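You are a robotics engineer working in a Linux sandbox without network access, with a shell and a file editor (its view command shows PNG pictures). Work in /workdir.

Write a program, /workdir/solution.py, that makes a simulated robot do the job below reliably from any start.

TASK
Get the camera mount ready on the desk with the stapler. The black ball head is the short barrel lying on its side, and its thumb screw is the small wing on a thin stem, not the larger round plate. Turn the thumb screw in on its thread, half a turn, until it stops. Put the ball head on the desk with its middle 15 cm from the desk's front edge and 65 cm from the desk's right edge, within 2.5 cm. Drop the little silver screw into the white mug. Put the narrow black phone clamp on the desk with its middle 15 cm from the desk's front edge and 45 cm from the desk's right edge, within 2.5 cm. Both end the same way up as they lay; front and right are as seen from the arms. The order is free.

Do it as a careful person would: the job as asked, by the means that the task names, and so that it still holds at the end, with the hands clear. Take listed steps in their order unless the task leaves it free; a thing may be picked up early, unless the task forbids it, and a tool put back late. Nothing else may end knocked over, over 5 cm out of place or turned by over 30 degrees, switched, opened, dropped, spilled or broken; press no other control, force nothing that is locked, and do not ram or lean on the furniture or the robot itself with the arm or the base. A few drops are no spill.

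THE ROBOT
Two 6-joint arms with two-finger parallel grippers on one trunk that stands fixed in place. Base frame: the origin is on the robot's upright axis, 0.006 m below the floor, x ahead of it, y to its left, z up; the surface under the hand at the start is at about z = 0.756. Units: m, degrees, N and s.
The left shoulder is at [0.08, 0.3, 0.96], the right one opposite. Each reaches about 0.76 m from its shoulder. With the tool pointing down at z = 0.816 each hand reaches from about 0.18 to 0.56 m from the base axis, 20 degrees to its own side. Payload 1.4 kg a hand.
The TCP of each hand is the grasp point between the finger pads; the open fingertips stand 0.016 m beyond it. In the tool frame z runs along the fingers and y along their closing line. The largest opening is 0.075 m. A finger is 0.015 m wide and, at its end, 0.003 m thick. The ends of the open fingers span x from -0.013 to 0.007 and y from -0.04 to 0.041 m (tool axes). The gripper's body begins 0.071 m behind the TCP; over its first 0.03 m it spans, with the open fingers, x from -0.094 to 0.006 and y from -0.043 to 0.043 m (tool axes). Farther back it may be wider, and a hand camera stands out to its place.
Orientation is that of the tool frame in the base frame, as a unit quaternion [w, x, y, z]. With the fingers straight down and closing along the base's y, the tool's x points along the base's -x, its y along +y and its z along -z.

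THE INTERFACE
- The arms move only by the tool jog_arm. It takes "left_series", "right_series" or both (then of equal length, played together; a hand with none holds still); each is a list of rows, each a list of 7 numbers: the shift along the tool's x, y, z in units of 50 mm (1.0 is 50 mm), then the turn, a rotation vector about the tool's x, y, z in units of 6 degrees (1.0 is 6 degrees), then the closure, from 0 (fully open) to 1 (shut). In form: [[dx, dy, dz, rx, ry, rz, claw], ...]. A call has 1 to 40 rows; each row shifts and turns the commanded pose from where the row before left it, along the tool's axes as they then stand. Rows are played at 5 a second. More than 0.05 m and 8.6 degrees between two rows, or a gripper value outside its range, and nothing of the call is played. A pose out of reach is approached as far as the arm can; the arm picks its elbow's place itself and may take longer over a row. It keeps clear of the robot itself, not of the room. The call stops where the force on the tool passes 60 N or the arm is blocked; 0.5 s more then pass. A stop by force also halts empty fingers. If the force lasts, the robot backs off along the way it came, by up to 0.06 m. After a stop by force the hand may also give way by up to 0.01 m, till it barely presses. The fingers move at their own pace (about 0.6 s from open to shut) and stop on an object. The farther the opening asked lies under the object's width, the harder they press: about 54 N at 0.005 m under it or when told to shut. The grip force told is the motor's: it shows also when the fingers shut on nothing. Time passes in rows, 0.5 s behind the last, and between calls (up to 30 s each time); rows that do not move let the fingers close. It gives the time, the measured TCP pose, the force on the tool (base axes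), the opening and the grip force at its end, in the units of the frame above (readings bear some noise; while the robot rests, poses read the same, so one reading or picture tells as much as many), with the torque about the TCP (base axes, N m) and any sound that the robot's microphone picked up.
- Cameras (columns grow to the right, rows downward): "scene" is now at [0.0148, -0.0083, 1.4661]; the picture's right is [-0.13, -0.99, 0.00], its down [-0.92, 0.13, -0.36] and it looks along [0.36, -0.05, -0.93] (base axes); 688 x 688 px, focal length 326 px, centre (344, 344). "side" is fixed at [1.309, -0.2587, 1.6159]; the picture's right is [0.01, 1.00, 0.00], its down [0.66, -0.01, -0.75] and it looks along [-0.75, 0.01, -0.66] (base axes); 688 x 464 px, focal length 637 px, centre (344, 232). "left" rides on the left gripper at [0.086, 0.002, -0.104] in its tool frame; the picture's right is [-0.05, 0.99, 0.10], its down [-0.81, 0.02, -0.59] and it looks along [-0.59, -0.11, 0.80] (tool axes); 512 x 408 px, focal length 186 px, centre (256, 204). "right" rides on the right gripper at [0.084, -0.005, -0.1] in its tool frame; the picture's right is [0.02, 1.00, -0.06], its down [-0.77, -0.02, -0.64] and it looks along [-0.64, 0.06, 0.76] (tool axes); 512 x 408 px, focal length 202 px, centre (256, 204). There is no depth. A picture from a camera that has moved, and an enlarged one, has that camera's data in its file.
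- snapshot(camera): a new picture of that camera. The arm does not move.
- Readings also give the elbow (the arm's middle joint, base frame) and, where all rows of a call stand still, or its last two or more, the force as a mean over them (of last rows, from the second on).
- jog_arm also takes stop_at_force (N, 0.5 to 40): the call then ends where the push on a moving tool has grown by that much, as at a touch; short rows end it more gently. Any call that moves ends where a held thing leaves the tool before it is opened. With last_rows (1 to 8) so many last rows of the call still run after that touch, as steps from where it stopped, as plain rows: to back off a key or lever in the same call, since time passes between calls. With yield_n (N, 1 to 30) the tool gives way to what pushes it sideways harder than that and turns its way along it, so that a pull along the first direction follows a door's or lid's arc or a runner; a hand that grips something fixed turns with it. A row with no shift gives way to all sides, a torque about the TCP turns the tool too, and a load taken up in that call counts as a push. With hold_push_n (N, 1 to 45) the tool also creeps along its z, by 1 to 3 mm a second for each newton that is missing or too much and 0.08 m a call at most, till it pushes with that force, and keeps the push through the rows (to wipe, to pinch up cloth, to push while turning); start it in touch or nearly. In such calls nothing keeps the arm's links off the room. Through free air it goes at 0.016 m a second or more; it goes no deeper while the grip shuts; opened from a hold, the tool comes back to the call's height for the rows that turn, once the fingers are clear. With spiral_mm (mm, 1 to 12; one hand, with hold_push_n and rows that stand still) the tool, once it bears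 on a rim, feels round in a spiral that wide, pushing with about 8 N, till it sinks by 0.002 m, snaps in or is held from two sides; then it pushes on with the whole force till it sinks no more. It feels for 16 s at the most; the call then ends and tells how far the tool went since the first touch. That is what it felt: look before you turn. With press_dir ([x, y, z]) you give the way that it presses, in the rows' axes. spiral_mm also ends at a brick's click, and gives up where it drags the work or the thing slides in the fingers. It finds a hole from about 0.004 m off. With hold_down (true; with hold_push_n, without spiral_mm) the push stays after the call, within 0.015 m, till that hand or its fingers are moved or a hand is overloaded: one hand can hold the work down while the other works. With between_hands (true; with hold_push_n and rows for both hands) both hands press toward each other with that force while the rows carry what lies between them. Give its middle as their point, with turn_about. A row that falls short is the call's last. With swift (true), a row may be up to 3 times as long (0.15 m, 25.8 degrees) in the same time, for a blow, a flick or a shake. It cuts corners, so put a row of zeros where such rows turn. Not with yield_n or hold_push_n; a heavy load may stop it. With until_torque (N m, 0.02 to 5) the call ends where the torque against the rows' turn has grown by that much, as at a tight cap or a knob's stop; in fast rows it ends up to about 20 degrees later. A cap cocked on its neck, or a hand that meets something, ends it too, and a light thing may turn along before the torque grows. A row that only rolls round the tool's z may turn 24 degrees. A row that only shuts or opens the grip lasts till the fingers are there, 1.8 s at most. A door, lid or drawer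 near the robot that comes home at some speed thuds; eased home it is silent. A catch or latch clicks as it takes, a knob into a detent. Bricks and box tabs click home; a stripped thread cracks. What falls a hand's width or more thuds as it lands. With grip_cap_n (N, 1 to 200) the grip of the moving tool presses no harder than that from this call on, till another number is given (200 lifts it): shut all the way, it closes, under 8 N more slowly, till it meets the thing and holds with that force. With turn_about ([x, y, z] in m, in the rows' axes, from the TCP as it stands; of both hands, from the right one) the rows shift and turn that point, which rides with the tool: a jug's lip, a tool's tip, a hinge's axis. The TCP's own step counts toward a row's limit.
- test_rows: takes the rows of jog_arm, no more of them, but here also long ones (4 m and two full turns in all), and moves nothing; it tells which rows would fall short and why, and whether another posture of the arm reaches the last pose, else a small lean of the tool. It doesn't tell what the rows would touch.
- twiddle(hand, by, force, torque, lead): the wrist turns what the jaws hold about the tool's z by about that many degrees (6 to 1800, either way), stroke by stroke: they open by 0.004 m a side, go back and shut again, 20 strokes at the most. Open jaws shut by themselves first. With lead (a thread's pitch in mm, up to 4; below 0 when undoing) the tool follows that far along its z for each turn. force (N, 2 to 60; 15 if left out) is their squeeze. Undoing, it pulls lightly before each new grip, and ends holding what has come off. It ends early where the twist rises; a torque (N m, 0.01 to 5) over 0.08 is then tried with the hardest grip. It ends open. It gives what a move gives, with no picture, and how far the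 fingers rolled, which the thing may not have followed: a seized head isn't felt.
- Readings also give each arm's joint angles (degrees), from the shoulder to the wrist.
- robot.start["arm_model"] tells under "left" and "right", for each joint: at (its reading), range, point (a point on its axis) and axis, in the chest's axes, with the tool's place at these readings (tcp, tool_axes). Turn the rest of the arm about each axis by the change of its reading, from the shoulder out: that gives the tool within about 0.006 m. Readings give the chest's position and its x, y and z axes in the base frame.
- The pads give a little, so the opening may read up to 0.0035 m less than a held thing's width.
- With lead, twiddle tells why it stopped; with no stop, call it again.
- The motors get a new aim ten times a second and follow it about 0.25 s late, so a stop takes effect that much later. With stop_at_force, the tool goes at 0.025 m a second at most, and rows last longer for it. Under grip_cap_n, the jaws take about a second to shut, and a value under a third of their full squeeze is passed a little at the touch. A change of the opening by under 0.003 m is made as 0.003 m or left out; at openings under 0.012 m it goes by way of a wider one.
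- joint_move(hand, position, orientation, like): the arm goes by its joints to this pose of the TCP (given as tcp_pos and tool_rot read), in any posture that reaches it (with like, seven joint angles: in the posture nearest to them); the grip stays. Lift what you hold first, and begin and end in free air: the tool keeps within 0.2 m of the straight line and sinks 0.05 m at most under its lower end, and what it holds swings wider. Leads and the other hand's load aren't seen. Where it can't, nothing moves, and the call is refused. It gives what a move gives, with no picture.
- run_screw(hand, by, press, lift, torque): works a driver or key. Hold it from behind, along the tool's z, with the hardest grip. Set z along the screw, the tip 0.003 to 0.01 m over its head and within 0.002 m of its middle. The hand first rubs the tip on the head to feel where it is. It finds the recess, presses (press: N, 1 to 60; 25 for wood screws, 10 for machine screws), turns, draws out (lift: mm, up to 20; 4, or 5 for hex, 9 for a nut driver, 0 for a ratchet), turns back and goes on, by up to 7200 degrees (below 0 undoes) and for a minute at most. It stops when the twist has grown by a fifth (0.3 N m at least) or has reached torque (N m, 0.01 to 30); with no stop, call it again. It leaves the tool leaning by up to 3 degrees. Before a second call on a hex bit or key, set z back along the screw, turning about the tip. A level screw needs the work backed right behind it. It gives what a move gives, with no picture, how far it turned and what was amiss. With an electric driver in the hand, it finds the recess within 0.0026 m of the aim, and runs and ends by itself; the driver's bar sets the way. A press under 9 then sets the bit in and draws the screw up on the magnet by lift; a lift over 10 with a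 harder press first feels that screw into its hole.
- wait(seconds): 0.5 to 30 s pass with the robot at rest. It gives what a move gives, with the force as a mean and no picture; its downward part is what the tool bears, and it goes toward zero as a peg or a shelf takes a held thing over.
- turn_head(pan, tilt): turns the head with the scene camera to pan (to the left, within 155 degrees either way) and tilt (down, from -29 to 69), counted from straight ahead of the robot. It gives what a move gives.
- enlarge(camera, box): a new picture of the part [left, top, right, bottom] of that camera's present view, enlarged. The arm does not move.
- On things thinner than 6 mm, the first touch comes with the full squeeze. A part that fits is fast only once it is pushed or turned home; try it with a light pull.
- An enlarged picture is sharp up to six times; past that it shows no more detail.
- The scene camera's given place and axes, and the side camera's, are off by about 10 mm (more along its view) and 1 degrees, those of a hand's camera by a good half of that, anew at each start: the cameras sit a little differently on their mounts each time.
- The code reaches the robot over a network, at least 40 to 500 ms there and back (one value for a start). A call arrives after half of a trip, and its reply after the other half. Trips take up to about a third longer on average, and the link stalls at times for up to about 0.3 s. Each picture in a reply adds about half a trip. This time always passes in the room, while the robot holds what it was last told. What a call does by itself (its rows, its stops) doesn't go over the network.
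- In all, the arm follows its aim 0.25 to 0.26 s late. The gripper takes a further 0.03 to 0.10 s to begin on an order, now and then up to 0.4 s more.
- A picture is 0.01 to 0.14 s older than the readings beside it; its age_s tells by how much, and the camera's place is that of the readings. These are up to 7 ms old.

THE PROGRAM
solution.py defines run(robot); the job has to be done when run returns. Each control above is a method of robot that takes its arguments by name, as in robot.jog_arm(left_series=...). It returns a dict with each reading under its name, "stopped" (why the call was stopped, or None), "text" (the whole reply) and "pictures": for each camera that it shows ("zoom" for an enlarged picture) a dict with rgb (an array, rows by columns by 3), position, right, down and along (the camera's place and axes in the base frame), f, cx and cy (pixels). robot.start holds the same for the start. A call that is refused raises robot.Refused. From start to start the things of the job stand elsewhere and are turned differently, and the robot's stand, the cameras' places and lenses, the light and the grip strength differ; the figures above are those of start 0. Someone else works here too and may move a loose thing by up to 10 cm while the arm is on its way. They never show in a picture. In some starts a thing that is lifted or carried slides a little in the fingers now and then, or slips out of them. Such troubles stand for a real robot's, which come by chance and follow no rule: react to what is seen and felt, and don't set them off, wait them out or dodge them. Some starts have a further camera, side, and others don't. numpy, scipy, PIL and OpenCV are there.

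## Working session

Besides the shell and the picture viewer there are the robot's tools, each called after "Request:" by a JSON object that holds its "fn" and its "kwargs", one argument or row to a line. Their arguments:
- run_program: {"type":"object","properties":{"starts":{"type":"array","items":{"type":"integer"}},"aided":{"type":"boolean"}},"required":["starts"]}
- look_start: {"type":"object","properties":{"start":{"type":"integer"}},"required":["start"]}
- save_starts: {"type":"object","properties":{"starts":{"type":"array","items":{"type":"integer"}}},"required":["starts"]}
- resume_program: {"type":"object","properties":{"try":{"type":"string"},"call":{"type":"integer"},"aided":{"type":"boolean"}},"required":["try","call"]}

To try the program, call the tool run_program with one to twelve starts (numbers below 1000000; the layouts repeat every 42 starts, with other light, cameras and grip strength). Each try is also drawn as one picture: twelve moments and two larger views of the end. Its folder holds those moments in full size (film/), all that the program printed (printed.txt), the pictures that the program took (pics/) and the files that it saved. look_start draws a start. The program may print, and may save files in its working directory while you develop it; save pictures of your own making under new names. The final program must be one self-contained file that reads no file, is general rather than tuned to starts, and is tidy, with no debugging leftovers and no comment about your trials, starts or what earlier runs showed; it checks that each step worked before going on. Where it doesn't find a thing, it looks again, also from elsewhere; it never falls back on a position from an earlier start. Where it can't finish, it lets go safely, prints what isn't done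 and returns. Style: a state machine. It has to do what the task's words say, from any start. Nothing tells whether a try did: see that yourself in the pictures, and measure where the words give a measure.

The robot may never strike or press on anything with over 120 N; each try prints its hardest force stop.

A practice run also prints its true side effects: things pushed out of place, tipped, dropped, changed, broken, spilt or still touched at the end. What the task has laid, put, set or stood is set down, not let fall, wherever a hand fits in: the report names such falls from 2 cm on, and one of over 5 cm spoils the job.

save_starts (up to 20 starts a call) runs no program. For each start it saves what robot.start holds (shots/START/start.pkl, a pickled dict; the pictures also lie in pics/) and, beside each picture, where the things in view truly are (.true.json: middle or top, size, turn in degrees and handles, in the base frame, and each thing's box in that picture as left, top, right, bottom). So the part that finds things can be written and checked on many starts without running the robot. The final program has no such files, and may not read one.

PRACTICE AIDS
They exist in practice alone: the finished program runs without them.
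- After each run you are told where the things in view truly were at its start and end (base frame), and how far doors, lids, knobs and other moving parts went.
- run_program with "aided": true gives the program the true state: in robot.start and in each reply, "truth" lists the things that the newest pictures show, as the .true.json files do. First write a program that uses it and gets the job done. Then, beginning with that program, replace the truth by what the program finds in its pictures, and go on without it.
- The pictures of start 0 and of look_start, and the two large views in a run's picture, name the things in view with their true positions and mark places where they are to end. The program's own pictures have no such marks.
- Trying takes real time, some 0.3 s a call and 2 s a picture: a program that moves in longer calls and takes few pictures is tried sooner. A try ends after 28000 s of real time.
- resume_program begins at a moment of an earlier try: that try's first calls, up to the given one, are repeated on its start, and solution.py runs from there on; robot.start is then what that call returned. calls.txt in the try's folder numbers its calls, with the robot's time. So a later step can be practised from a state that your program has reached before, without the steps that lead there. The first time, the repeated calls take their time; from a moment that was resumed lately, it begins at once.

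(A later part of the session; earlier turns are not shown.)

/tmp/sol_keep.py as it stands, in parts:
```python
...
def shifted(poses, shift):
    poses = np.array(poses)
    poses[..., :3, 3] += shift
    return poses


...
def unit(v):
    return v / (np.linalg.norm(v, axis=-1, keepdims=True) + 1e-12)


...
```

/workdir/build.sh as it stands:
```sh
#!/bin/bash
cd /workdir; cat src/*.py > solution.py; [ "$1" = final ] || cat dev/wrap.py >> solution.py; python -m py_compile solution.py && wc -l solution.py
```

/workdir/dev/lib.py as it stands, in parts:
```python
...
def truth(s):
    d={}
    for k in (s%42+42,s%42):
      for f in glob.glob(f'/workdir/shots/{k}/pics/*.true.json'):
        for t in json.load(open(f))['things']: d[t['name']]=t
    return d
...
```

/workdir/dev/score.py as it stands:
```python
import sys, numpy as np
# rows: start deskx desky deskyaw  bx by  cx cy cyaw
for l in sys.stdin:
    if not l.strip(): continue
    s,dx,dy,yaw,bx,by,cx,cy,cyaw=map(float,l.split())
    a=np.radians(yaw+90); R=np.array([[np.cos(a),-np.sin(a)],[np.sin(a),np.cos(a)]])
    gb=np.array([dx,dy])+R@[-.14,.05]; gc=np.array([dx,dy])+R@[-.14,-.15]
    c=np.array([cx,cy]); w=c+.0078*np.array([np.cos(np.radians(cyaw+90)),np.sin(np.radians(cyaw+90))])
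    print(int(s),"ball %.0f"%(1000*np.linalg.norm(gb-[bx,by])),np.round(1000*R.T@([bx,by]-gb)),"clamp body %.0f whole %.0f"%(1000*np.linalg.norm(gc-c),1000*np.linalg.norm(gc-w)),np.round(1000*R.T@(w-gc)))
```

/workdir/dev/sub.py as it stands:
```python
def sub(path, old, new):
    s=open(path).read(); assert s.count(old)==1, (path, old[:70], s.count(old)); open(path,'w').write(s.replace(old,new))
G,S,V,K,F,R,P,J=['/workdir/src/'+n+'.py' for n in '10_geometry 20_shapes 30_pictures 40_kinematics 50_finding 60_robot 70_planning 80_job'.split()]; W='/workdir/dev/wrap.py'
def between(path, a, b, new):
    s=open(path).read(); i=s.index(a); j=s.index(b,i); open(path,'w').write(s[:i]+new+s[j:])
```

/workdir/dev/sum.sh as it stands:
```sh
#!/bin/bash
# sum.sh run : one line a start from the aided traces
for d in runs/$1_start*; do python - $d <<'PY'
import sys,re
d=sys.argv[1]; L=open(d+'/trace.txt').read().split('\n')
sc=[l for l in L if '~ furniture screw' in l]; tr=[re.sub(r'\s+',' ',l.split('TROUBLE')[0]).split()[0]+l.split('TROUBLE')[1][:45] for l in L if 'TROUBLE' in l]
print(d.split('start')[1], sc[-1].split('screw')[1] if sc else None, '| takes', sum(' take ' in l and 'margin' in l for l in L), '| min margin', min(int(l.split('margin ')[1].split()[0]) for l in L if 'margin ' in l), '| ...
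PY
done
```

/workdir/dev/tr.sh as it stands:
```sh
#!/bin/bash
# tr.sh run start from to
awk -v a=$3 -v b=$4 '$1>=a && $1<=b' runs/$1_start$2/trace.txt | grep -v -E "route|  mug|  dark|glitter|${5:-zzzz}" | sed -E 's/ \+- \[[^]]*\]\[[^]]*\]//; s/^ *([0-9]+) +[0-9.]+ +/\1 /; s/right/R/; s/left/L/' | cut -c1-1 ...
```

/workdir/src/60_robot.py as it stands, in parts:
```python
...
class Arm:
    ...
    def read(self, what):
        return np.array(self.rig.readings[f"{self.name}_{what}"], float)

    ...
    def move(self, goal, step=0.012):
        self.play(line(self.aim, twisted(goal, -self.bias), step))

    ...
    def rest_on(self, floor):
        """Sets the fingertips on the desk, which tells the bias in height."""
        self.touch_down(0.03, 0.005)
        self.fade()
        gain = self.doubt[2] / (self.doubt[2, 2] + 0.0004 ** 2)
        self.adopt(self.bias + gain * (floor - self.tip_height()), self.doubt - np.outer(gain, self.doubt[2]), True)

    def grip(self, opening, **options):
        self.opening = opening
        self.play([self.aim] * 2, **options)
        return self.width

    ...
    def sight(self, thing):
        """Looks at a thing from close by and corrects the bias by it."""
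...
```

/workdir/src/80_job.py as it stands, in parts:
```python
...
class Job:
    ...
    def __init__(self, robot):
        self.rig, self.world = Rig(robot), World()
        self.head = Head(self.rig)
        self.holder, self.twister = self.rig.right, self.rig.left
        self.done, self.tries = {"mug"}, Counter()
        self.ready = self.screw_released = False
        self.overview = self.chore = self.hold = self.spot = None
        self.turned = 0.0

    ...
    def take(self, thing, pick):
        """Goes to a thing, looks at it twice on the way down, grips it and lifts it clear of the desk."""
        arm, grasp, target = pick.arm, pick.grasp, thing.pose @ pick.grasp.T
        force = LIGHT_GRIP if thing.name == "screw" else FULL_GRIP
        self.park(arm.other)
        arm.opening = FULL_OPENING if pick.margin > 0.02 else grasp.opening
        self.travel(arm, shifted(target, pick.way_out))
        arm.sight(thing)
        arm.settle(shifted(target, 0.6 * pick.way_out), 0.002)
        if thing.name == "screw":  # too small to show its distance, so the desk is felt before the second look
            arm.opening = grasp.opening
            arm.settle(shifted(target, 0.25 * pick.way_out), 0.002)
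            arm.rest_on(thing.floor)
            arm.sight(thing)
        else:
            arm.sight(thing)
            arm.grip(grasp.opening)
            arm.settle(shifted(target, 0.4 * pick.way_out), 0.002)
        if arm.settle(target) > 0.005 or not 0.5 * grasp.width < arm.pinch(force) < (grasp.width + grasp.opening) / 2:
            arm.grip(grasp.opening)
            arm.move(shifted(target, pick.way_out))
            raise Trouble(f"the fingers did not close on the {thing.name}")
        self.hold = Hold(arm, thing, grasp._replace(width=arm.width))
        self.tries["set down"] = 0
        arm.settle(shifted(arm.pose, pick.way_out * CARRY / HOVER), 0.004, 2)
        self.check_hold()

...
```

View /tmp/m.png

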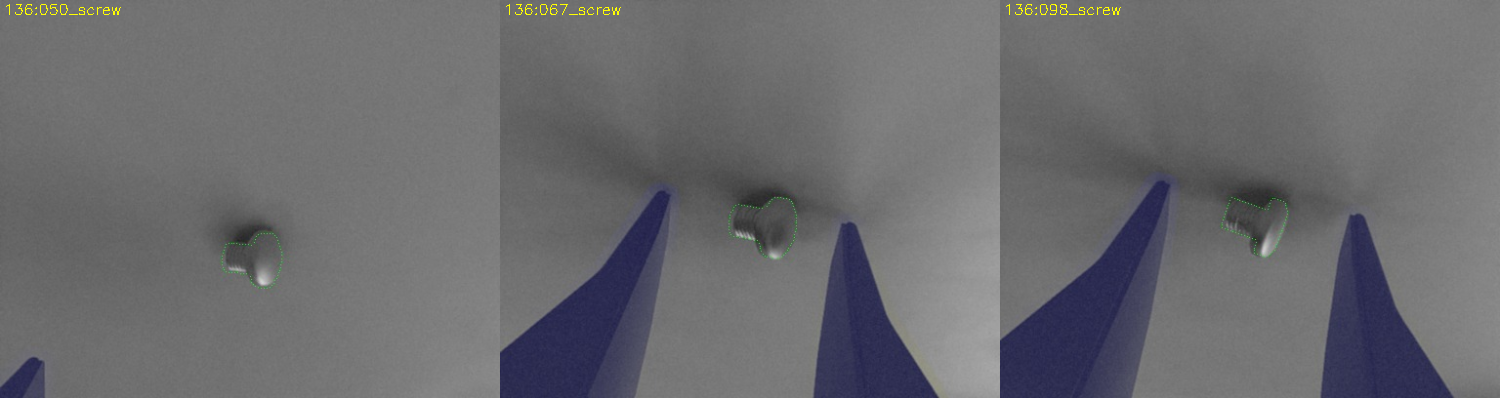

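```bash
cd /workdir && grep -l "close on the screw" runs/01[4-9]_start*/printed.txt runs/02*_start*/printed.txt; cat > /tmp/t.py <<'EOF'
exec(open('/workdir/dev/lib.py').read())
o=[]
for s in range(42):
    t=truth(s).get('furniture screw')
    o.append(f"{s}:{t['tilt']}@{np.linalg.norm(np.array(t['centre'][:2])-[.08,-.3]):.2f}" if t else f"{s}:?")
print(' '.join(o))
EOF
python /tmp/t.py; dev/tr.sh 021 136 108 135 "dark|things|cpu" | head -20
```

```text
runs/020_start136/printed.txt
runs/021_start136/printed.txt
0:11@0.30 1:11@0.32 2:11@0.41 3:11@0.25 4:11@0.31 5:11@0.61 6:11@0.20 7:11@0.35 8:11@0.31 9:? 10:? 11:? 12:11@0.43 13:11@0.34 14:? 15:11@0.29 16:? 17:? 18:11@0.27 19:11@0.33 20:11@0.42 21:? 22:11@0.40 23:11@0.23 24:11@0.28 25:11@0.26 26:11@0.24 27:11@0.18 28:? 29:? 30:11@0.29 31:? 32:11@0.18 33:11@0.18 34:11@0.43 35:? 36:11@0.41 37:11@0.21 38:11@0.37 39:? 40:11@0.29 41:11@0.28
110 take screw R margin 28 cost 2.5 [-1 -6 12] [90 -27 0]
112 sight R [-1.1 1.5 -5.7][-2.3 3.2 -0.3]  True
118 settle R n6 [0.8 -0.0 0.9][0.1 -0.2 -0.0] lead [1 0 5] F [11 1 -1]
120 settle R n2 [-0.5 0.3 -0.4][0.1 0.2 -0.0] lead [4 -0 7] F [-9 -1 -1]
128 touch R n8 [635.0 -205.9 763.8]
128 sight R [-1.1 1.4 -5.5][-2.3 3.2 -0.3]  True
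129 sight R [0.5 -0.3 -5.4][-1.9 3.6 -0.1]  True
131 settle R n2 [0.0 0.4 -0.2][-0.0 -0.1 0.1] lead [-2 -0 5] F [-0 -1 -1]
132 ~ furniture screw [0.64, -0.21, 0.752] -42.0 52
132 grip R 0 -> 2.5 23.1
133 grip R 0 -> 2.5 23.4
134 ~ furniture screw [0.639, -0.211, 0.751] -44.0 41
134 grip R 34 -> 34.5 0.0
135 TROUBLE take the fingers did not close on the screw
```

```bash
cd /workdir && cat > /tmp/e.py <<'EOF'
exec(open('/workdir/dev/sub.py').read())
sub(J,'''        self.done, self.tries = {"mug"}, Counter()
''','''        self.done, self.tries, self.misses = {"mug"}, Counter(), Counter()
''')
sub(J,'''            arm.rest_on(thing.floor)
            arm.sight(thing)
''','''            arm.rest_on(thing.floor)
            arm.sight(thing)
            farther = (0.0, 0.004, -0.004)[self.misses[thing.name] % 3]
            target = shifted(target, -farther * unit(target[:3, 0] * [1, 1, 0]))
''')
sub(J,'''            arm.grip(grasp.opening)
            arm.move(shifted(target, pick.way_out))
''','''            self.misses[thing.name] += 1
            arm.grip(grasp.opening)
            arm.move(shifted(target, pick.way_out))
''')
EOF
python /tmp/e.py; awk 'length>120{print FILENAME": "FNR": "length}' src/*.py; ./build.sh
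```

```text
1928 solution.py
```

Request:
{"fn": "run_program", "kwargs": {
  "starts": [130,136],
  "aided": true
}}

```text
start 130: the program ran to its end; ended at 420 s after 257 calls; force stops 0; side effects: none; picture: runs/022_start130/film.png
truly, at the start (base frame, m): camera ball head middle [0.263, 0.034, 0.763], turned -73.0 degrees; ball head thumb screw middle [0.257, 0.061, 0.763], turned to 0.0 degrees (shut 0.0, open 180.0); front right desk top [0.45, -0.082, 0.746], turned -85.0 degrees; furniture screw middle [0.254, -0.046, 0.752], turned 28.0 degrees; mug middle [0.536, -0.066, 0.794], turned 86.0 degrees; phone clamp middle [0.693, -0.199, 0.759], turned -34.0 degrees; ball head camera plate middle [0.292, 0.022, 0.763], turned to -0.0 degrees (shut 0.0, open 120.0); stapler arm middle [0.562, 0.242, 0.788], turned to 0.0 degrees (shut 0.0, open 7.0); staple magazine middle [0.562, 0.246, 0.767], turned to -0.0 degrees (shut 0.0, open 6.0); stapler middle [0.562, 0.244, 0.759], turned -88.0 degrees
truly, at the end (base frame, m): camera ball head middle [0.303, -0.044, 0.763], turned -31.0 degrees; ball head thumb screw middle [0.281, -0.028, 0.763], turned to 180.0 degrees (shut 0.0, open 180.0); front right desk top [0.45, -0.082, 0.746], turned -85.0 degrees; mug middle [0.536, -0.066, 0.794], turned 86.0 degrees; phone clamp middle [0.314, -0.245, 0.759], turned -75.0 degrees
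truly, parts that move: ball head thumb screw turns from 0 (shut) to 180 (open) degrees: 0 at the start, 0 to 180 on the way, 180 at the end; ball head camera plate turns from 0 (shut) to 120 (open) degrees: -0 at the start, -0 to 14.3 on the way, 12.6 at the end; stapler arm turns from 0 (shut) to 7 (open) degrees: 0 at the start, 0 to 0 on the way, 0 at the end; staple magazine turns from 0 (shut) to 6 (open) degrees: -0 at the start, -0 to -0 on the way, -0 at the end; phone stand cradle turns from 0 (shut) to 50 (open) degrees: 0 at the start, 0 to 0 on the way, 0 at the end; clamp jaw slides from 0 (shut) to 32 (open) mm: -0 at the start, -0 to -0 on the way, -0 at the end
Trouble in set_down: stopped in row 9 (left hand): the held thing left the tool.

start 136: the program ran to its end; ended at 472 s after 245 calls; force stops 0; side effects: none; picture: runs/022_start136/film.png
truly, at the start (base frame, m): camera ball head middle [0.676, -0.005, 0.762], turned -98.0 degrees; front right desk top [0.523, -0.113, 0.745], turned -94.0 degrees; mug middle [0.752, -0.289, 0.792], turned 171.0 degrees; phone clamp middle [0.944, -0.289, 0.758], turned -95.0 degrees
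truly, at the end (base frame, m): camera ball head middle [0.736, -0.008, 0.763], turned -130.0 degrees; ball head thumb screw middle [0.756, 0.011, 0.763], turned to 0.0 degrees (shut 0.0, open 180.0); front right desk top [0.523, -0.113, 0.745], turned -94.0 degrees; mug middle [0.743, -0.288, 0.792], turned 170.0 degrees; phone clamp middle [0.944, -0.289, 0.758], turned -95.0 degrees
truly, parts that move: ball head thumb screw turns from 0 (shut) to 180 (open) degrees: 0 at the start, 0 to 0 on the way, 0 at the end; ball head camera plate turns from 0 (shut) to 120 (open) degrees: -0 at the start, -0 to -0 on the way, 0 at the end; clamp jaw slides from 0 (shut) to 32 (open) mm: -0 at the start, -0 to -0 on the way, -0 at the end; phone stand cradle turns from 0 (shut) to 50 (open) degrees: 0 at the start, 0 to 0 on the way, 0 at the end; stapler arm turns from 0 (shut) to 7 (open) degrees: 0 at the start, 0 to 0 on the way, 0 at the end; staple magazine turns from 0 (shut) to 6 (open) degrees: -0 at the start, -0 to -0 on the way, -0 at the end
Trouble in take_screw: the fingers did not close on the screw.
Trouble in take_ball_head: the right camera does not show the thing where it was.
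Trouble in take_ball_head: the ball head cannot be reached.
Trouble in take_ball_head: the ball head cannot be reached.
Trouble in look_around: the clamp cannot be found within reach.
Trouble in take_ball_head: the ball head cannot be reached.
Trouble in take_ball_head: the ball head cannot be reached.
Trouble in take_ball_head: the ball head cannot be reached.
Trouble in take_to_goal: the ball head cannot be reached.
Trouble in take_to_goal: the ball head cannot be reached.
Trouble in take_to_goal: the ball head cannot be reached.
Trouble in take_to_goal: the ball head cannot be reached.
Trouble in take_to_goal: the ball head cannot be reached.
Trouble in take_to_goal: the ball head cannot be reached.
Trouble in look_around: the clamp cannot be found within reach.
Not done: the thumb screw is not turned in to its stop.
Not done: the ball head is not in its place.
Not done: the phone clamp is not in its place.
```

```bash
cd /workdir && n=$(grep -n "take ball head" runs/022_start136/trace.txt | head -1 | cut -d: -f1); sed -n "$n,$((n+10))p" runs/022_start136/trace.txt | sed -E 's/ \+- \[[^]]*\]\[[^]]*\]//' | cut -c1-170; dev/sum.sh 022 | cut -c1-110; ./build.sh final
```

```text
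117  182.7   take ball head right margin 21 cost 6.9 [-26 -1 4] [10 -46 0]
117  182.7   route right [-88 289 998 -0 15 -0] [-87 284 998 -1 19 -0] [-4 278 931 -18 28 -0] [29 619 907 -22 46 0] [29 619 814 -26 46 0] 0.4s
118  195.5       ~ camera ball head [0.736, -0.008, 0.763] -130.0 0
119  195.5   sight right [-1.8 -1.8 -15.0][-1.9 6.2 1.0] q0.24 sw-1 False
119  195.5 TROUBLE adopt the right camera does not show the thing where it was
119  195.5 == recover cpu 19 real 162 
119  195.5   route right [29 622 825 -26 47 1] [29 622 902 -25 47 1] [-23 278 957 -12 27 0] [-88 290 1000 -1 16 0] [-88 290 1000 0 15 0] 0.4s
121  205.4 == choose cpu 20 real 170 ['mug', 'screw']
123  205.4   mug [759 -290 748] turn 168 s1.006 q0.88
124  205.4   dark ball head [736 -8 765] turn 320 s0.994 bend -1 q0.70
125  205.4   dark clamp [765 270 748] turn 110 s1.003 bend 0 q0.04
130  [0.529, -0.066, 0.757] -114.0 112 | takes 5 | min margin 12 | 100 play stopped in row 9 (left hand): the 
136  [0.69, -0.284, 0.915] -99.0 24 | takes 3 | min margin 21 | 71 take the fingers did not close on the screw
1835 solution.py
```

Request:
{"fn": "run_program", "kwargs": {
  "starts": [137,138,139,140,141,142,143,144,145,146,147]
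}}

```text
start 137: the program ran to its end; ended at 368 s after 198 calls; force stops 0; side effects: none; picture: runs/023_start137/film.png
truly, at the start (base frame, m): camera ball head middle [0.647, -0.078, 0.76], turned -98.0 degrees; front right desk top [0.533, -0.124, 0.742], turned -93.0 degrees; mug middle [0.592, -0.344, 0.789], turned -115.0 degrees; phone clamp middle [0.743, -0.189, 0.755], turned 7.0 degrees
truly, at the end (base frame, m): camera ball head middle [0.396, -0.067, 0.76], turned -61.0 degrees; front right desk top [0.533, -0.124, 0.742], turned -93.0 degrees; mug middle [0.592, -0.344, 0.789], turned -115.0 degrees; phone clamp middle [0.39, -0.276, 0.755], turned 0.0 degrees
truly, parts that move: ball head thumb screw turns from 0 (shut) to 180 (open) degrees: 0 at the start, 0 to 180 on the way, 180 at the end; stapler arm turns from 0 (shut) to 7 (open) degrees: 0 at the start, 0 to 0 on the way, 0 at the end; staple magazine turns from 0 (shut) to 6 (open) degrees: -0 at the start, -0 to -0 on the way, -0 at the end; ball head camera plate turns from 0 (shut) to 120 (open) degrees: -0 at the start, -0 to 1.6 on the way, 1.4 at the end; clamp jaw slides from 0 (shut) to 32 (open) mm: -0 at the start, -0 to -0 on the way, -0 at the end; phone stand cradle turns from 0 (shut) to 50 (open) degrees: 0 at the start, 0 to 0 on the way, 0 at the end
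Trouble in take_ball_head: the right camera does not show the thing where it was.

start 138: the program ran to its end; ended at 331 s after 208 calls; force stops 0; side effects: none; picture: runs/023_start138/film.png
truly, at the start (base frame, m): camera ball head middle [0.475, 0.132, 0.771], turned -103.0 degrees; ball head thumb screw middle [0.484, 0.159, 0.771], turned to 0.0 degrees (shut 0.0, open 180.0); front right desk top [0.5, 0.096, 0.753], turned -89.0 degrees; furniture screw middle [0.488, -0.164, 0.759], turned 104.0 degrees; mug middle [0.613, -0.217, 0.801], turned 49.0 degrees; phone clamp middle [0.75, -0.311, 0.767], turned -73.0 degrees; ball head camera plate middle [0.493, 0.107, 0.771], turned to -0.0 degrees (shut 0.0, open 120.0); stapler arm middle [0.67, 0.253, 0.796], turned to 0.0 degrees (shut 0.0, open 7.0); staple magazine middle [0.668, 0.256, 0.774], turned to -0.0 degrees (shut 0.0, open 6.0); stapler middle [0.669, 0.254, 0.766], turned -60.0 degrees; clamp jaw middle [0.786, -0.3, 0.764], slid to -0.0 (shut 0.0, open 0.032); phone stand cradle middle [0.777, 0.174, 0.79], turned to 0.0 degrees (shut 0.0, open 50.0); phone stand middle [0.773, 0.172, 0.764], turned -83.0 degrees
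truly, at the end (base frame, m): camera ball head middle [0.359, 0.139, 0.771], turned -31.0 degrees; ball head thumb screw middle [0.336, 0.156, 0.771], turned to 180.0 degrees (shut 0.0, open 180.0); front right desk top [0.5, 0.096, 0.753], turned -89.0 degrees; furniture screw middle [0.599, -0.232, 0.765], turned -143.0 degrees; mug middle [0.613, -0.217, 0.801], turned 49.0 degrees; phone clamp middle [0.357, -0.074, 0.767], turned -44.0 degrees
truly, parts that move: ball head thumb screw turns from 0 (shut) to 180 (open) degrees: 0 at the start, 0 to 180 on the way, 180 at the end; ball head camera plate turns from 0 (shut) to 120 (open) degrees: -0 at the start, -0 to 30.8 on the way, 16.7 at the end; stapler arm turns from 0 (shut) to 7 (open) degrees: 0 at the start, 0 to 0 on the way, 0 at the end; staple magazine turns from 0 (shut) to 6 (open) degrees: -0 at the start, -0 to -0 on the way, -0 at the end; clamp jaw slides from 0 (shut) to 32 (open) mm: -0 at the start, -0 to -0 on the way, -0 at the end; phone stand cradle turns from 0 (shut) to 50 (open) degrees: 0 at the start, 0 to 0 on the way, 0 at the end

start 139: the program ran to its end; ended at 305 s after 192 calls; force stops 0; side effects: none; picture: runs/023_start139/film.png
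truly, at the start (base frame, m): camera ball head middle [0.564, 0.01, 0.759], turned -95.0 degrees; front right desk top [0.469, -0.047, 0.742], turned -89.0 degrees; furniture screw middle [0.375, -0.135, 0.748], turned -90.0 degrees; mug middle [0.499, -0.265, 0.791], turned 72.0 degrees; phone clamp middle [0.71, -0.32, 0.755], turned -55.0 degrees; ball head camera plate middle [0.586, -0.011, 0.759], turned to -0.0 degrees (shut 0.0, open 120.0)
truly, at the end (base frame, m): camera ball head middle [0.326, 0.001, 0.76], turned -45.0 degrees; front right desk top [0.469, -0.047, 0.742], turned -89.0 degrees; furniture screw middle [0.519, -0.29, 0.754], turned -158.0 degrees; mug middle [0.499, -0.265, 0.791], turned 72.0 degrees; phone clamp middle [0.33, -0.202, 0.755], turned -31.0 degrees
truly, parts that move: ball head camera plate turns from 0 (shut) to 120 (open) degrees: -0 at the start, -0 to 1.1 on the way, 1.1 at the end; ball head thumb screw turns from 0 (shut) to 180 (open) degrees: 0 at the start, 0 to 180 on the way, 180 at the end; stapler arm turns from 0 (shut) to 7 (open) degrees: 0 at the start, 0 to 0 on the way, 0 at the end; staple magazine turns from 0 (shut) to 6 (open) degrees: -0 at the start, -0 to -0 on the way, -0 at the end; phone stand cradle turns from 0 (shut) to 50 (open) degrees: 0 at the start, 0 to 0 on the way, 0 at the end; clamp jaw slides from 0 (shut) to 32 (open) mm: -0 at the start, -0 to -0 on the way, -0 at the end

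start 140: the program ran to its end; ended at 435 s after 246 calls; force stops 0; side effects: none; picture: runs/023_start140/film.png
truly, at the start (base frame, m): camera ball head middle [0.587, 0.086, 0.76], turned -101.0 degrees; ball head thumb screw middle [0.595, 0.113, 0.76], turned to 0.0 degrees (shut 0.0, open 180.0); front right desk top [0.5, -0.08, 0.743], turned -93.0 degrees; furniture screw middle [0.434, -0.099, 0.748], turned 64.0 degrees; mug middle [0.496, -0.178, 0.79], turned 26.0 degrees; phone clamp middle [0.751, -0.297, 0.756], turned -5.0 degrees
truly, at the end (base frame, m): camera ball head middle [0.366, -0.022, 0.76], turned -45.0 degrees; ball head thumb screw middle [0.348, 0.0, 0.76], turned to 180.0 degrees (shut 0.0, open 180.0); front right desk top [0.5, -0.08, 0.743], turned -93.0 degrees; furniture screw middle [0.497, -0.192, 0.754], turned -22.0 degrees; mug middle [0.496, -0.178, 0.79], turned 26.0 degrees; phone clamp middle [0.358, -0.237, 0.756], turned 16.0 degrees
truly, parts that move: ball head thumb screw turns from 0 (shut) to 180 (open) degrees: 0 at the start, 0 to 180 on the way, 180 at the end; ball head camera plate turns from 0 (shut) to 120 (open) degrees: -0 at the start, -0 to 10.3 on the way, 9.4 at the end; stapler arm turns from 0 (shut) to 7 (open) degrees: 0 at the start, 0 to 0 on the way, 0 at the end; staple magazine turns from 0 (shut) to 6 (open) degrees: -0 at the start, -0 to -0 on the way, -0 at the end; phone stand cradle turns from 0 (shut) to 50 (open) degrees: 0 at the start, 0 to 0 on the way, 0 at the end; clamp jaw slides from 0 (shut) to 32 (open) mm: -0 at the start, -0 to -0 on the way, -0 at the end

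start 141: the program ran to its end; ended at 329 s after 204 calls; force stops 0; side effects: none; picture: runs/023_start141/film.png
truly, at the start (base frame, m): camera ball head middle [0.481, -0.144, 0.763], turned -90.0 degrees; ball head thumb screw middle [0.484, -0.116, 0.763], turned to 0.0 degrees (shut 0.0, open 180.0); front right desk top [0.457, -0.122, 0.745], turned -95.0 degrees; furniture screw middle [0.331, -0.158, 0.751], turned -101.0 degrees; mug middle [0.518, -0.306, 0.791], turned 2.0 degrees; phone clamp middle [0.632, -0.331, 0.758], turned 141.0 degrees; ball head camera plate middle [0.505, -0.164, 0.763], turned to -0.0 degrees (shut 0.0, open 120.0); clamp jaw middle [0.608, -0.36, 0.756], slid to -0.0 (shut 0.0, open 0.032)
truly, at the end (base frame, m): camera ball head middle [0.325, -0.064, 0.763], turned -45.0 degrees; ball head thumb screw middle [0.307, -0.042, 0.763], turned to 180.0 degrees (shut 0.0, open 180.0); front right desk top [0.457, -0.122, 0.745], turned -95.0 degrees; furniture screw middle [0.507, -0.3, 0.757], turned 111.0 degrees; mug middle [0.518, -0.306, 0.791], turned 2.0 degrees; phone clamp middle [0.295, -0.267, 0.758], turned -59.0 degrees
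truly, parts that move: ball head thumb screw turns from 0 (shut) to 180 (open) degrees: 0 at the start, 0 to 180 on the way, 180 at the end; ball head camera plate turns from 0 (shut) to 120 (open) degrees: -0 at the start, -0 to 0.5 on the way, 0.5 at the end; clamp jaw slides from 0 (shut) to 32 (open) mm: -0 at the start, -0 to -0 on the way, -0 at the end; stapler arm turns from 0 (shut) to 7 (open) degrees: 0 at the start, 0 to 0 on the way, 0 at the end; staple magazine turns from 0 (shut) to 6 (open) degrees: -0 at the start, -0 to -0 on the way, -0 at the end; phone stand cradle turns from 0 (shut) to 50 (open) degrees: 0 at the start, 0 to 0 on the way, 0 at the end

start 142: the program ran to its end; ended at 386 s after 222 calls; force stops 0; side effects: none; picture: runs/023_start142/film.png
truly, at the start (base frame, m): camera ball head middle [0.427, 0.009, 0.761], turned -95.0 degrees; ball head thumb screw middle [0.433, 0.037, 0.761], turned to 0.0 degrees (shut 0.0, open 180.0); front right desk top [0.454, -0.101, 0.743], turned -91.0 degrees; mug middle [0.479, -0.137, 0.794], turned 105.0 degrees; phone clamp middle [0.619, -0.187, 0.757], turned 130.0 degrees; clamp jaw middle [0.59, -0.211, 0.754], slid to -0.0 (shut 0.0, open 0.032); stapler arm middle [0.605, 0.09, 0.786], turned to 0.0 degrees (shut 0.0, open 7.0); ball head camera plate middle [0.449, -0.013, 0.761], turned to -0.0 degrees (shut 0.0, open 120.0); staple magazine middle [0.607, 0.093, 0.764], turned to -0.0 degrees (shut 0.0, open 6.0); stapler middle [0.606, 0.092, 0.756], turned -119.0 degrees; phone stand cradle middle [0.727, 0.04, 0.78], turned to 0.0 degrees (shut 0.0, open 50.0); phone stand middle [0.723, 0.037, 0.754], turned -79.0 degrees
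truly, at the end (base frame, m): camera ball head middle [0.312, -0.049, 0.761], turned -31.0 degrees; ball head thumb screw middle [0.289, -0.033, 0.761], turned to 180.0 degrees (shut 0.0, open 180.0); front right desk top [0.454, -0.101, 0.743], turned -91.0 degrees; mug middle [0.479, -0.137, 0.794], turned 105.0 degrees; phone clamp middle [0.319, -0.249, 0.757], turned 135.0 degrees; clamp jaw middle [0.292, -0.276, 0.754], slid to -0.0 (shut 0.0, open 0.032)
truly, parts that move: ball head thumb screw turns from 0 (shut) to 180 (open) degrees: 0 at the start, 0 to 180 on the way, 180 at the end; clamp jaw slides from 0 (shut) to 32 (open) mm: -0 at the start, -0 to -0 on the way, -0 at the end; stapler arm turns from 0 (shut) to 7 (open) degrees: 0 at the start, 0 to 0 on the way, 0 at the end; ball head camera plate turns from 0 (shut) to 120 (open) degrees: -0 at the start, -0 to 5.1 on the way, 4.8 at the end; staple magazine turns from 0 (shut) to 6 (open) degrees: -0 at the start, -0 to -0 on the way, -0 at the end; phone stand cradle turns from 0 (shut) to 50 (open) degrees: 0 at the start, 0 to 0 on the way, 0 at the end

start 143: the program ran to its end; ended at 347 s after 194 calls; force stops 0; side effects: none; picture: runs/023_start143/film.png
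truly, at the start (base frame, m): camera ball head middle [0.387, 0.049, 0.758], turned -97.0 degrees; ball head thumb screw middle [0.393, 0.076, 0.758], turned to 0.0 degrees (shut 0.0, open 180.0); front right desk top [0.503, -0.102, 0.74], turned -90.0 degrees; furniture screw middle [0.332, -0.238, 0.746], turned 44.0 degrees; mug middle [0.545, -0.104, 0.791], turned -91.0 degrees; phone clamp middle [0.661, -0.21, 0.754], turned 104.0 degrees; ball head camera plate middle [0.408, 0.026, 0.758], turned to -0.0 degrees (shut 0.0, open 120.0); stapler arm middle [0.599, 0.165, 0.783], turned to 0.0 degrees (shut 0.0, open 7.0); stapler middle [0.598, 0.167, 0.753], turned -77.0 degrees
truly, at the end (base frame, m): camera ball head middle [0.37, -0.059, 0.758], turned -45.0 degrees; ball head thumb screw middle [0.353, -0.037, 0.758], turned to 180.0 degrees (shut 0.0, open 180.0); front right desk top [0.503, -0.102, 0.74], turned -90.0 degrees; furniture screw middle [0.559, -0.064, 0.752], turned 124.0 degrees; mug middle [0.545, -0.104, 0.791], turned -91.0 degrees; phone clamp middle [0.37, -0.255, 0.754], turned 105.0 degrees
truly, parts that move: ball head thumb screw turns from 0 (shut) to 180 (open) degrees: 0 at the start, 0 to 180 on the way, 180 at the end; ball head camera plate turns from 0 (shut) to 120 (open) degrees: -0 at the start, -0 to 0.3 on the way, 0 at the end; stapler arm turns from 0 (shut) to 7 (open) degrees: 0 at the start, 0 to 0 on the way, 0 at the end; phone stand cradle turns from 0 (shut) to 50 (open) degrees: 0 at the start, 0 to 0 on the way, 0 at the end; clamp jaw slides from 0 (shut) to 32 (open) mm: -0 at the start, -0 to -0 on the way, -0 at the end; staple magazine turns from 0 (shut) to 6 (open) degrees: -0 at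 the start, -0 to -0 on the way, -0 at the end

start 144: the program ran to its end; ended at 323 s after 182 calls; force stops 0; side effects: none; picture: runs/023_start144/film.png
truly, at the start (base frame, m): camera ball head middle [0.4, -0.022, 0.759], turned -85.0 degrees; ball head thumb screw middle [0.4, 0.007, 0.759], turned to 0.0 degrees (shut 0.0, open 180.0); front right desk top [0.519, -0.021, 0.741], turned -85.0 degrees; furniture screw middle [0.246, -0.093, 0.747], turned 84.0 degrees; mug middle [0.543, -0.228, 0.79], turned -25.0 degrees; phone clamp middle [0.564, -0.067, 0.755], turned 94.0 degrees; ball head camera plate middle [0.426, -0.039, 0.759], turned to -0.0 degrees (shut 0.0, open 120.0); clamp jaw middle [0.526, -0.069, 0.752], slid to -0.0 (shut 0.0, open 0.032)
truly, at the end (base frame, m): camera ball head middle [0.377, 0.016, 0.759], turned -46.0 degrees; ball head thumb screw middle [0.359, 0.038, 0.759], turned to 180.0 degrees (shut 0.0, open 180.0); front right desk top [0.519, -0.021, 0.741], turned -85.0 degrees; furniture screw middle [0.513, -0.202, 0.752], turned 28.0 degrees; mug middle [0.543, -0.228, 0.79], turned -25.0 degrees; phone clamp middle [0.405, -0.18, 0.755], turned 105.0 degrees
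truly, parts that move: ball head thumb screw turns from 0 (shut) to 180 (open) degrees: 0 at the start, 0 to 180 on the way, 180 at the end; ball head camera plate turns from 0 (shut) to 120 (open) degrees: -0 at the start, -0 to 0.6 on the way, 0.6 at the end; clamp jaw slides from 0 (shut) to 32 (open) mm: -0 at the start, -0 to -0 on the way, -0 at the end; phone stand cradle turns from 0 (shut) to 50 (open) degrees: 0 at the start, 0 to 0 on the way, 0 at the end; stapler arm turns from 0 (shut) to 7 (open) degrees: 0 at the start, 0 to 0 on the way, 0 at the end; staple magazine turns from 0 (shut) to 6 (open) degrees: -0 at the start, -0 to -0 on the way, -0 at the end

start 145: the program ran to its end; ended at 374 s after 220 calls; force stops 0; side effects: none; picture: runs/023_start145/film.png
truly, at the start (base frame, m): camera ball head middle [0.417, -0.059, 0.765], turned -90.0 degrees; ball head thumb screw middle [0.42, -0.031, 0.765], turned to 0.0 degrees (shut 0.0, open 180.0); front right desk top [0.462, -0.042, 0.747], turned -87.0 degrees; furniture screw middle [0.344, -0.094, 0.753], turned 126.0 degrees; mug middle [0.48, -0.21, 0.797], turned -108.0 degrees; phone clamp middle [0.624, -0.255, 0.76], turned 107.0 degrees; clamp jaw middle [0.588, -0.266, 0.758], slid to -0.0 (shut 0.0, open 0.032); ball head camera plate middle [0.441, -0.079, 0.765], turned to -0.0 degrees (shut 0.0, open 120.0); stapler arm middle [0.664, 0.227, 0.79], turned to 0.0 degrees (shut 0.0, open 7.0); stapler middle [0.662, 0.227, 0.76], turned -19.0 degrees; phone stand cradle middle [0.725, 0.121, 0.784], turned to 0.0 degrees (shut 0.0, open 50.0); phone stand middle [0.721, 0.118, 0.758], turned -80.0 degrees
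truly, at the end (base frame, m): camera ball head middle [0.32, -0.009, 0.765], turned -45.0 degrees; ball head thumb screw middle [0.302, 0.013, 0.765], turned to 180.0 degrees (shut 0.0, open 180.0); front right desk top [0.462, -0.042, 0.747], turned -87.0 degrees; mug middle [0.48, -0.21, 0.797], turned -108.0 degrees; phone clamp middle [0.334, -0.199, 0.76], turned 135.0 degrees
truly, parts that move: ball head thumb screw turns from 0 (shut) to 180 (open) degrees: 0 at the start, 0 to 180 on the way, 180 at the end; clamp jaw slides from 0 (shut) to 32 (open) mm: -0 at the start, -0 to -0 on the way, -0 at the end; ball head camera plate turns from 0 (shut) to 120 (open) degrees: -0 at the start, -0 to 4.2 on the way, 3.7 at the end; stapler arm turns from 0 (shut) to 7 (open) degrees: 0 at the start, 0 to 0 on the way, 0 at the end; phone stand cradle turns from 0 (shut) to 50 (open) degrees: 0 at the start, 0 to 0 on the way, 0 at the end; staple magazine turns from 0 (shut) to 6 (open) degrees: -0 at the start, -0 to -0 on the way, -0 at the end
Trouble in take_ball_head: stopped in row 6 (right hand): the held thing left the tool.
Trouble in recover: stopped in row 1 (right hand): the held thing left the tool.

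start 146: the program ran to its end; ended at 626 s after 357 calls; force stops 0; side effects: none; picture: runs/023_start146/film.png
truly, at the start (base frame, m): camera ball head middle [0.513, -0.084, 0.777], turned -96.0 degrees; ball head thumb screw middle [0.518, -0.056, 0.778], turned to 0.0 degrees (shut 0.0, open 180.0); front right desk top [0.493, -0.077, 0.76], turned -89.0 degrees; furniture screw middle [0.417, -0.054, 0.766], turned -169.0 degrees; mug middle [0.562, -0.2, 0.806], turned -24.0 degrees; phone clamp middle [0.742, -0.226, 0.773], turned -52.0 degrees; stapler arm middle [0.587, 0.251, 0.802], turned to 0.0 degrees (shut 0.0, open 7.0); staple magazine middle [0.589, 0.254, 0.781], turned to -0.0 degrees (shut 0.0, open 6.0); stapler middle [0.588, 0.253, 0.773], turned -128.0 degrees; ball head camera plate middle [0.534, -0.106, 0.777], turned to -0.0 degrees (shut 0.0, open 120.0); phone stand cradle middle [0.707, 0.133, 0.797], turned to 0.0 degrees (shut 0.0, open 50.0); phone stand middle [0.703, 0.131, 0.77], turned -82.0 degrees; clamp jaw middle [0.772, -0.203, 0.771], slid to -0.0 (shut 0.0, open 0.032)
truly, at the end (base frame, m): camera ball head middle [0.354, -0.036, 0.778], turned -45.0 degrees; ball head thumb screw middle [0.336, -0.014, 0.778], turned to 180.0 degrees (shut 0.0, open 180.0); front right desk top [0.493, -0.077, 0.76], turned -89.0 degrees; mug middle [0.565, -0.202, 0.806], turned -25.0 degrees; phone clamp middle [0.349, -0.236, 0.773], turned -75.0 degrees
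truly, parts that move: ball head thumb screw turns from 0 (shut) to 180 (open) degrees: 0 at the start, 0 to 180 on the way, 180 at the end; stapler arm turns from 0 (shut) to 7 (open) degrees: 0 at the start, 0 to 0 on the way, 0 at the end; staple magazine turns from 0 (shut) to 6 (open) degrees: -0 at the start, -0 to -0 on the way, -0 at the end; ball head camera plate turns from 0 (shut) to 120 (open) degrees: -0 at the start, -0 to 0.7 on the way, 0.6 at the end; phone stand cradle turns from 0 (shut) to 50 (open) degrees: 0 at the start, 0 to 0 on the way, 0 at the end; clamp jaw slides from 0 (shut) to 32 (open) mm: -0 at the start, -0 to -0 on the way, -0 at the end
Trouble in take_ball_head: the right camera does not show the thing where it was.

start 147: the program ran to its end; ended at 334 s after 215 calls; force stops 0; side effects: none; picture: runs/023_start147/film.png
truly, at the start (base frame, m): camera ball head middle [0.439, -0.006, 0.77], turned -90.0 degrees; ball head thumb screw middle [0.441, 0.022, 0.77], turned to 0.0 degrees (shut 0.0, open 180.0); front right desk top [0.443, -0.15, 0.752], turned -96.0 degrees; furniture screw middle [0.247, -0.311, 0.758], turned 19.0 degrees; mug middle [0.418, -0.225, 0.801], turned -65.0 degrees; phone clamp middle [0.706, -0.246, 0.765], turned -177.0 degrees; ball head camera plate middle [0.462, -0.026, 0.77], turned to -0.0 degrees (shut 0.0, open 120.0); stapler arm middle [0.664, 0.134, 0.794], turned to 0.0 degrees (shut 0.0, open 7.0); clamp jaw middle [0.707, -0.284, 0.763], slid to -0.0 (shut 0.0, open 0.032); staple magazine middle [0.665, 0.137, 0.773], turned to -0.0 degrees (shut 0.0, open 6.0); stapler middle [0.665, 0.136, 0.765], turned -112.0 degrees; phone stand cradle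 middle [0.719, 0.009, 0.789], turned to 0.0 degrees (shut 0.0, open 50.0)
truly, at the end (base frame, m): camera ball head middle [0.314, -0.09, 0.77], turned -136.0 degrees; ball head thumb screw middle [0.336, -0.073, 0.77], turned to 180.0 degrees (shut 0.0, open 180.0); front right desk top [0.443, -0.15, 0.752], turned -96.0 degrees; furniture screw middle [0.426, -0.197, 0.764], turned 90.0 degrees; mug middle [0.418, -0.225, 0.801], turned -65.0 degrees; phone clamp middle [0.293, -0.28, 0.765], turned 118.0 degrees; clamp jaw middle [0.26, -0.298, 0.763], slid to -0.0 (shut 0.0, open 0.032)
truly, parts that move: ball head thumb screw turns from 0 (shut) to 180 (open) degrees: 0 at the start, 0 to 180 on the way, 180 at the end; ball head camera plate turns from 0 (shut) to 120 (open) degrees: -0 at the start, -0 to 11.3 on the way, 10.3 at the end; stapler arm turns from 0 (shut) to 7 (open) degrees: 0 at the start, 0 to 0 on the way, 0 at the end; clamp jaw slides from 0 (shut) to 32 (open) mm: -0 at the start, -0 to -0 on the way, -0 at the end; staple magazine turns from 0 (shut) to 6 (open) degrees: -0 at the start, -0 to -0 on the way, -0 at the end; phone stand cradle turns from 0 (shut) to 50 (open) degrees: 0 at the start, 0 to 0 on the way, 0 at the end
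Trouble in take_ball_head: the right camera does not show the thing where it was.
```

```bash
cd /workdir; md5sum solution.py; cp solution.py /tmp/final_v2.py; python dev/score.py <<'EOF'
126 .449 -.069 -90 .308 -.021 .304 -.217 -150
128 .454 -.085 -89 .31 -.037 .306 -.245 -33
129 .448 -.11 -87 .312 -.071 .326 -.274 60
132 .489 -.155 -96 .357 -.088 .335 -.294 45
133 .511 -.036 -97 .377 .026 .359 -.184 30
137 .533 -.124 -93 .396 -.067 .39 -.276 0
138 .5 .096 -89 .359 .139 .357 -.074 -44
139 .469 -.047 -89 .326 .001 .33 -.202 -31
140 .5 -.08 -93 .366 -.022 .358 -.237 16
141 .457 -.122 -95 .325 -.064 .295 -.267 -59
142 .454 -.101 -91 .312 -.049 .319 -.249 135
143 .503 -.102 -90 .37 -.059 .37 -.255 105
144 .519 -.021 -85 .377 .016 .405 -.18 105
145 .462 -.042 -87 .32 -.009 .334 -.199 135
146 .493 -.077 -89 .354 -.036 .349 -.236 -75
147 .443 -.15 -96 .314 -.09 .293 -.28 118
EOF
```

```text
a8f9e6d8f864264d5eac1ef6055bcc9f  solution.py
126 ball 2 [-1. -2.] clamp body 5 whole 5 [-1. -5.]
128 ball 3 [-3.  1.] clamp body 13 whole 6 [-6. -1.]
129 ball 7 [ 6. -4.] clamp body 12 whole 4 [ 3. -3.]
132 ball 3 [2. 3.] clamp body 5 whole 5 [-5.  1.]
133 ball 5 [-1. -5.] clamp body 17 whole 10 [ 2. -9.]
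137 ball 0 [ 0. -0.] clamp body 11 whole 5 [ 5. -1.]
138 ball 5 [-0. -5.] clamp body 18 whole 12 [ -0. -12.]
139 ball 2 [-2.  0.] clamp body 3 whole 5 [2. 4.]
140 ball 3 [3. 1.] clamp body 16 whole 8 [ 4. -7.]
141 ball 5 [ 3. -4.] clamp body 12 whole 5 [-2. -4.]
142 ball 3 [-3. -0.] clamp body 8 whole 6 [ 2. -6.]
143 ball 10 [ 7. -7.] clamp body 8 whole 5 [-1. -5.]
144 ball 2 [ 2. -1.] clamp body 13 whole 5 [5. 0.]
145 ball 10 [ -0. -10.] clamp body 4 whole 6 [-2. -5.]
146 ball 7 [ 2. -7.] clamp body 9 whole 5 [ 1. -5.]
147 ball 7 [ 5. -4.] clamp body 7 whole 2 [-2.  1.]
```

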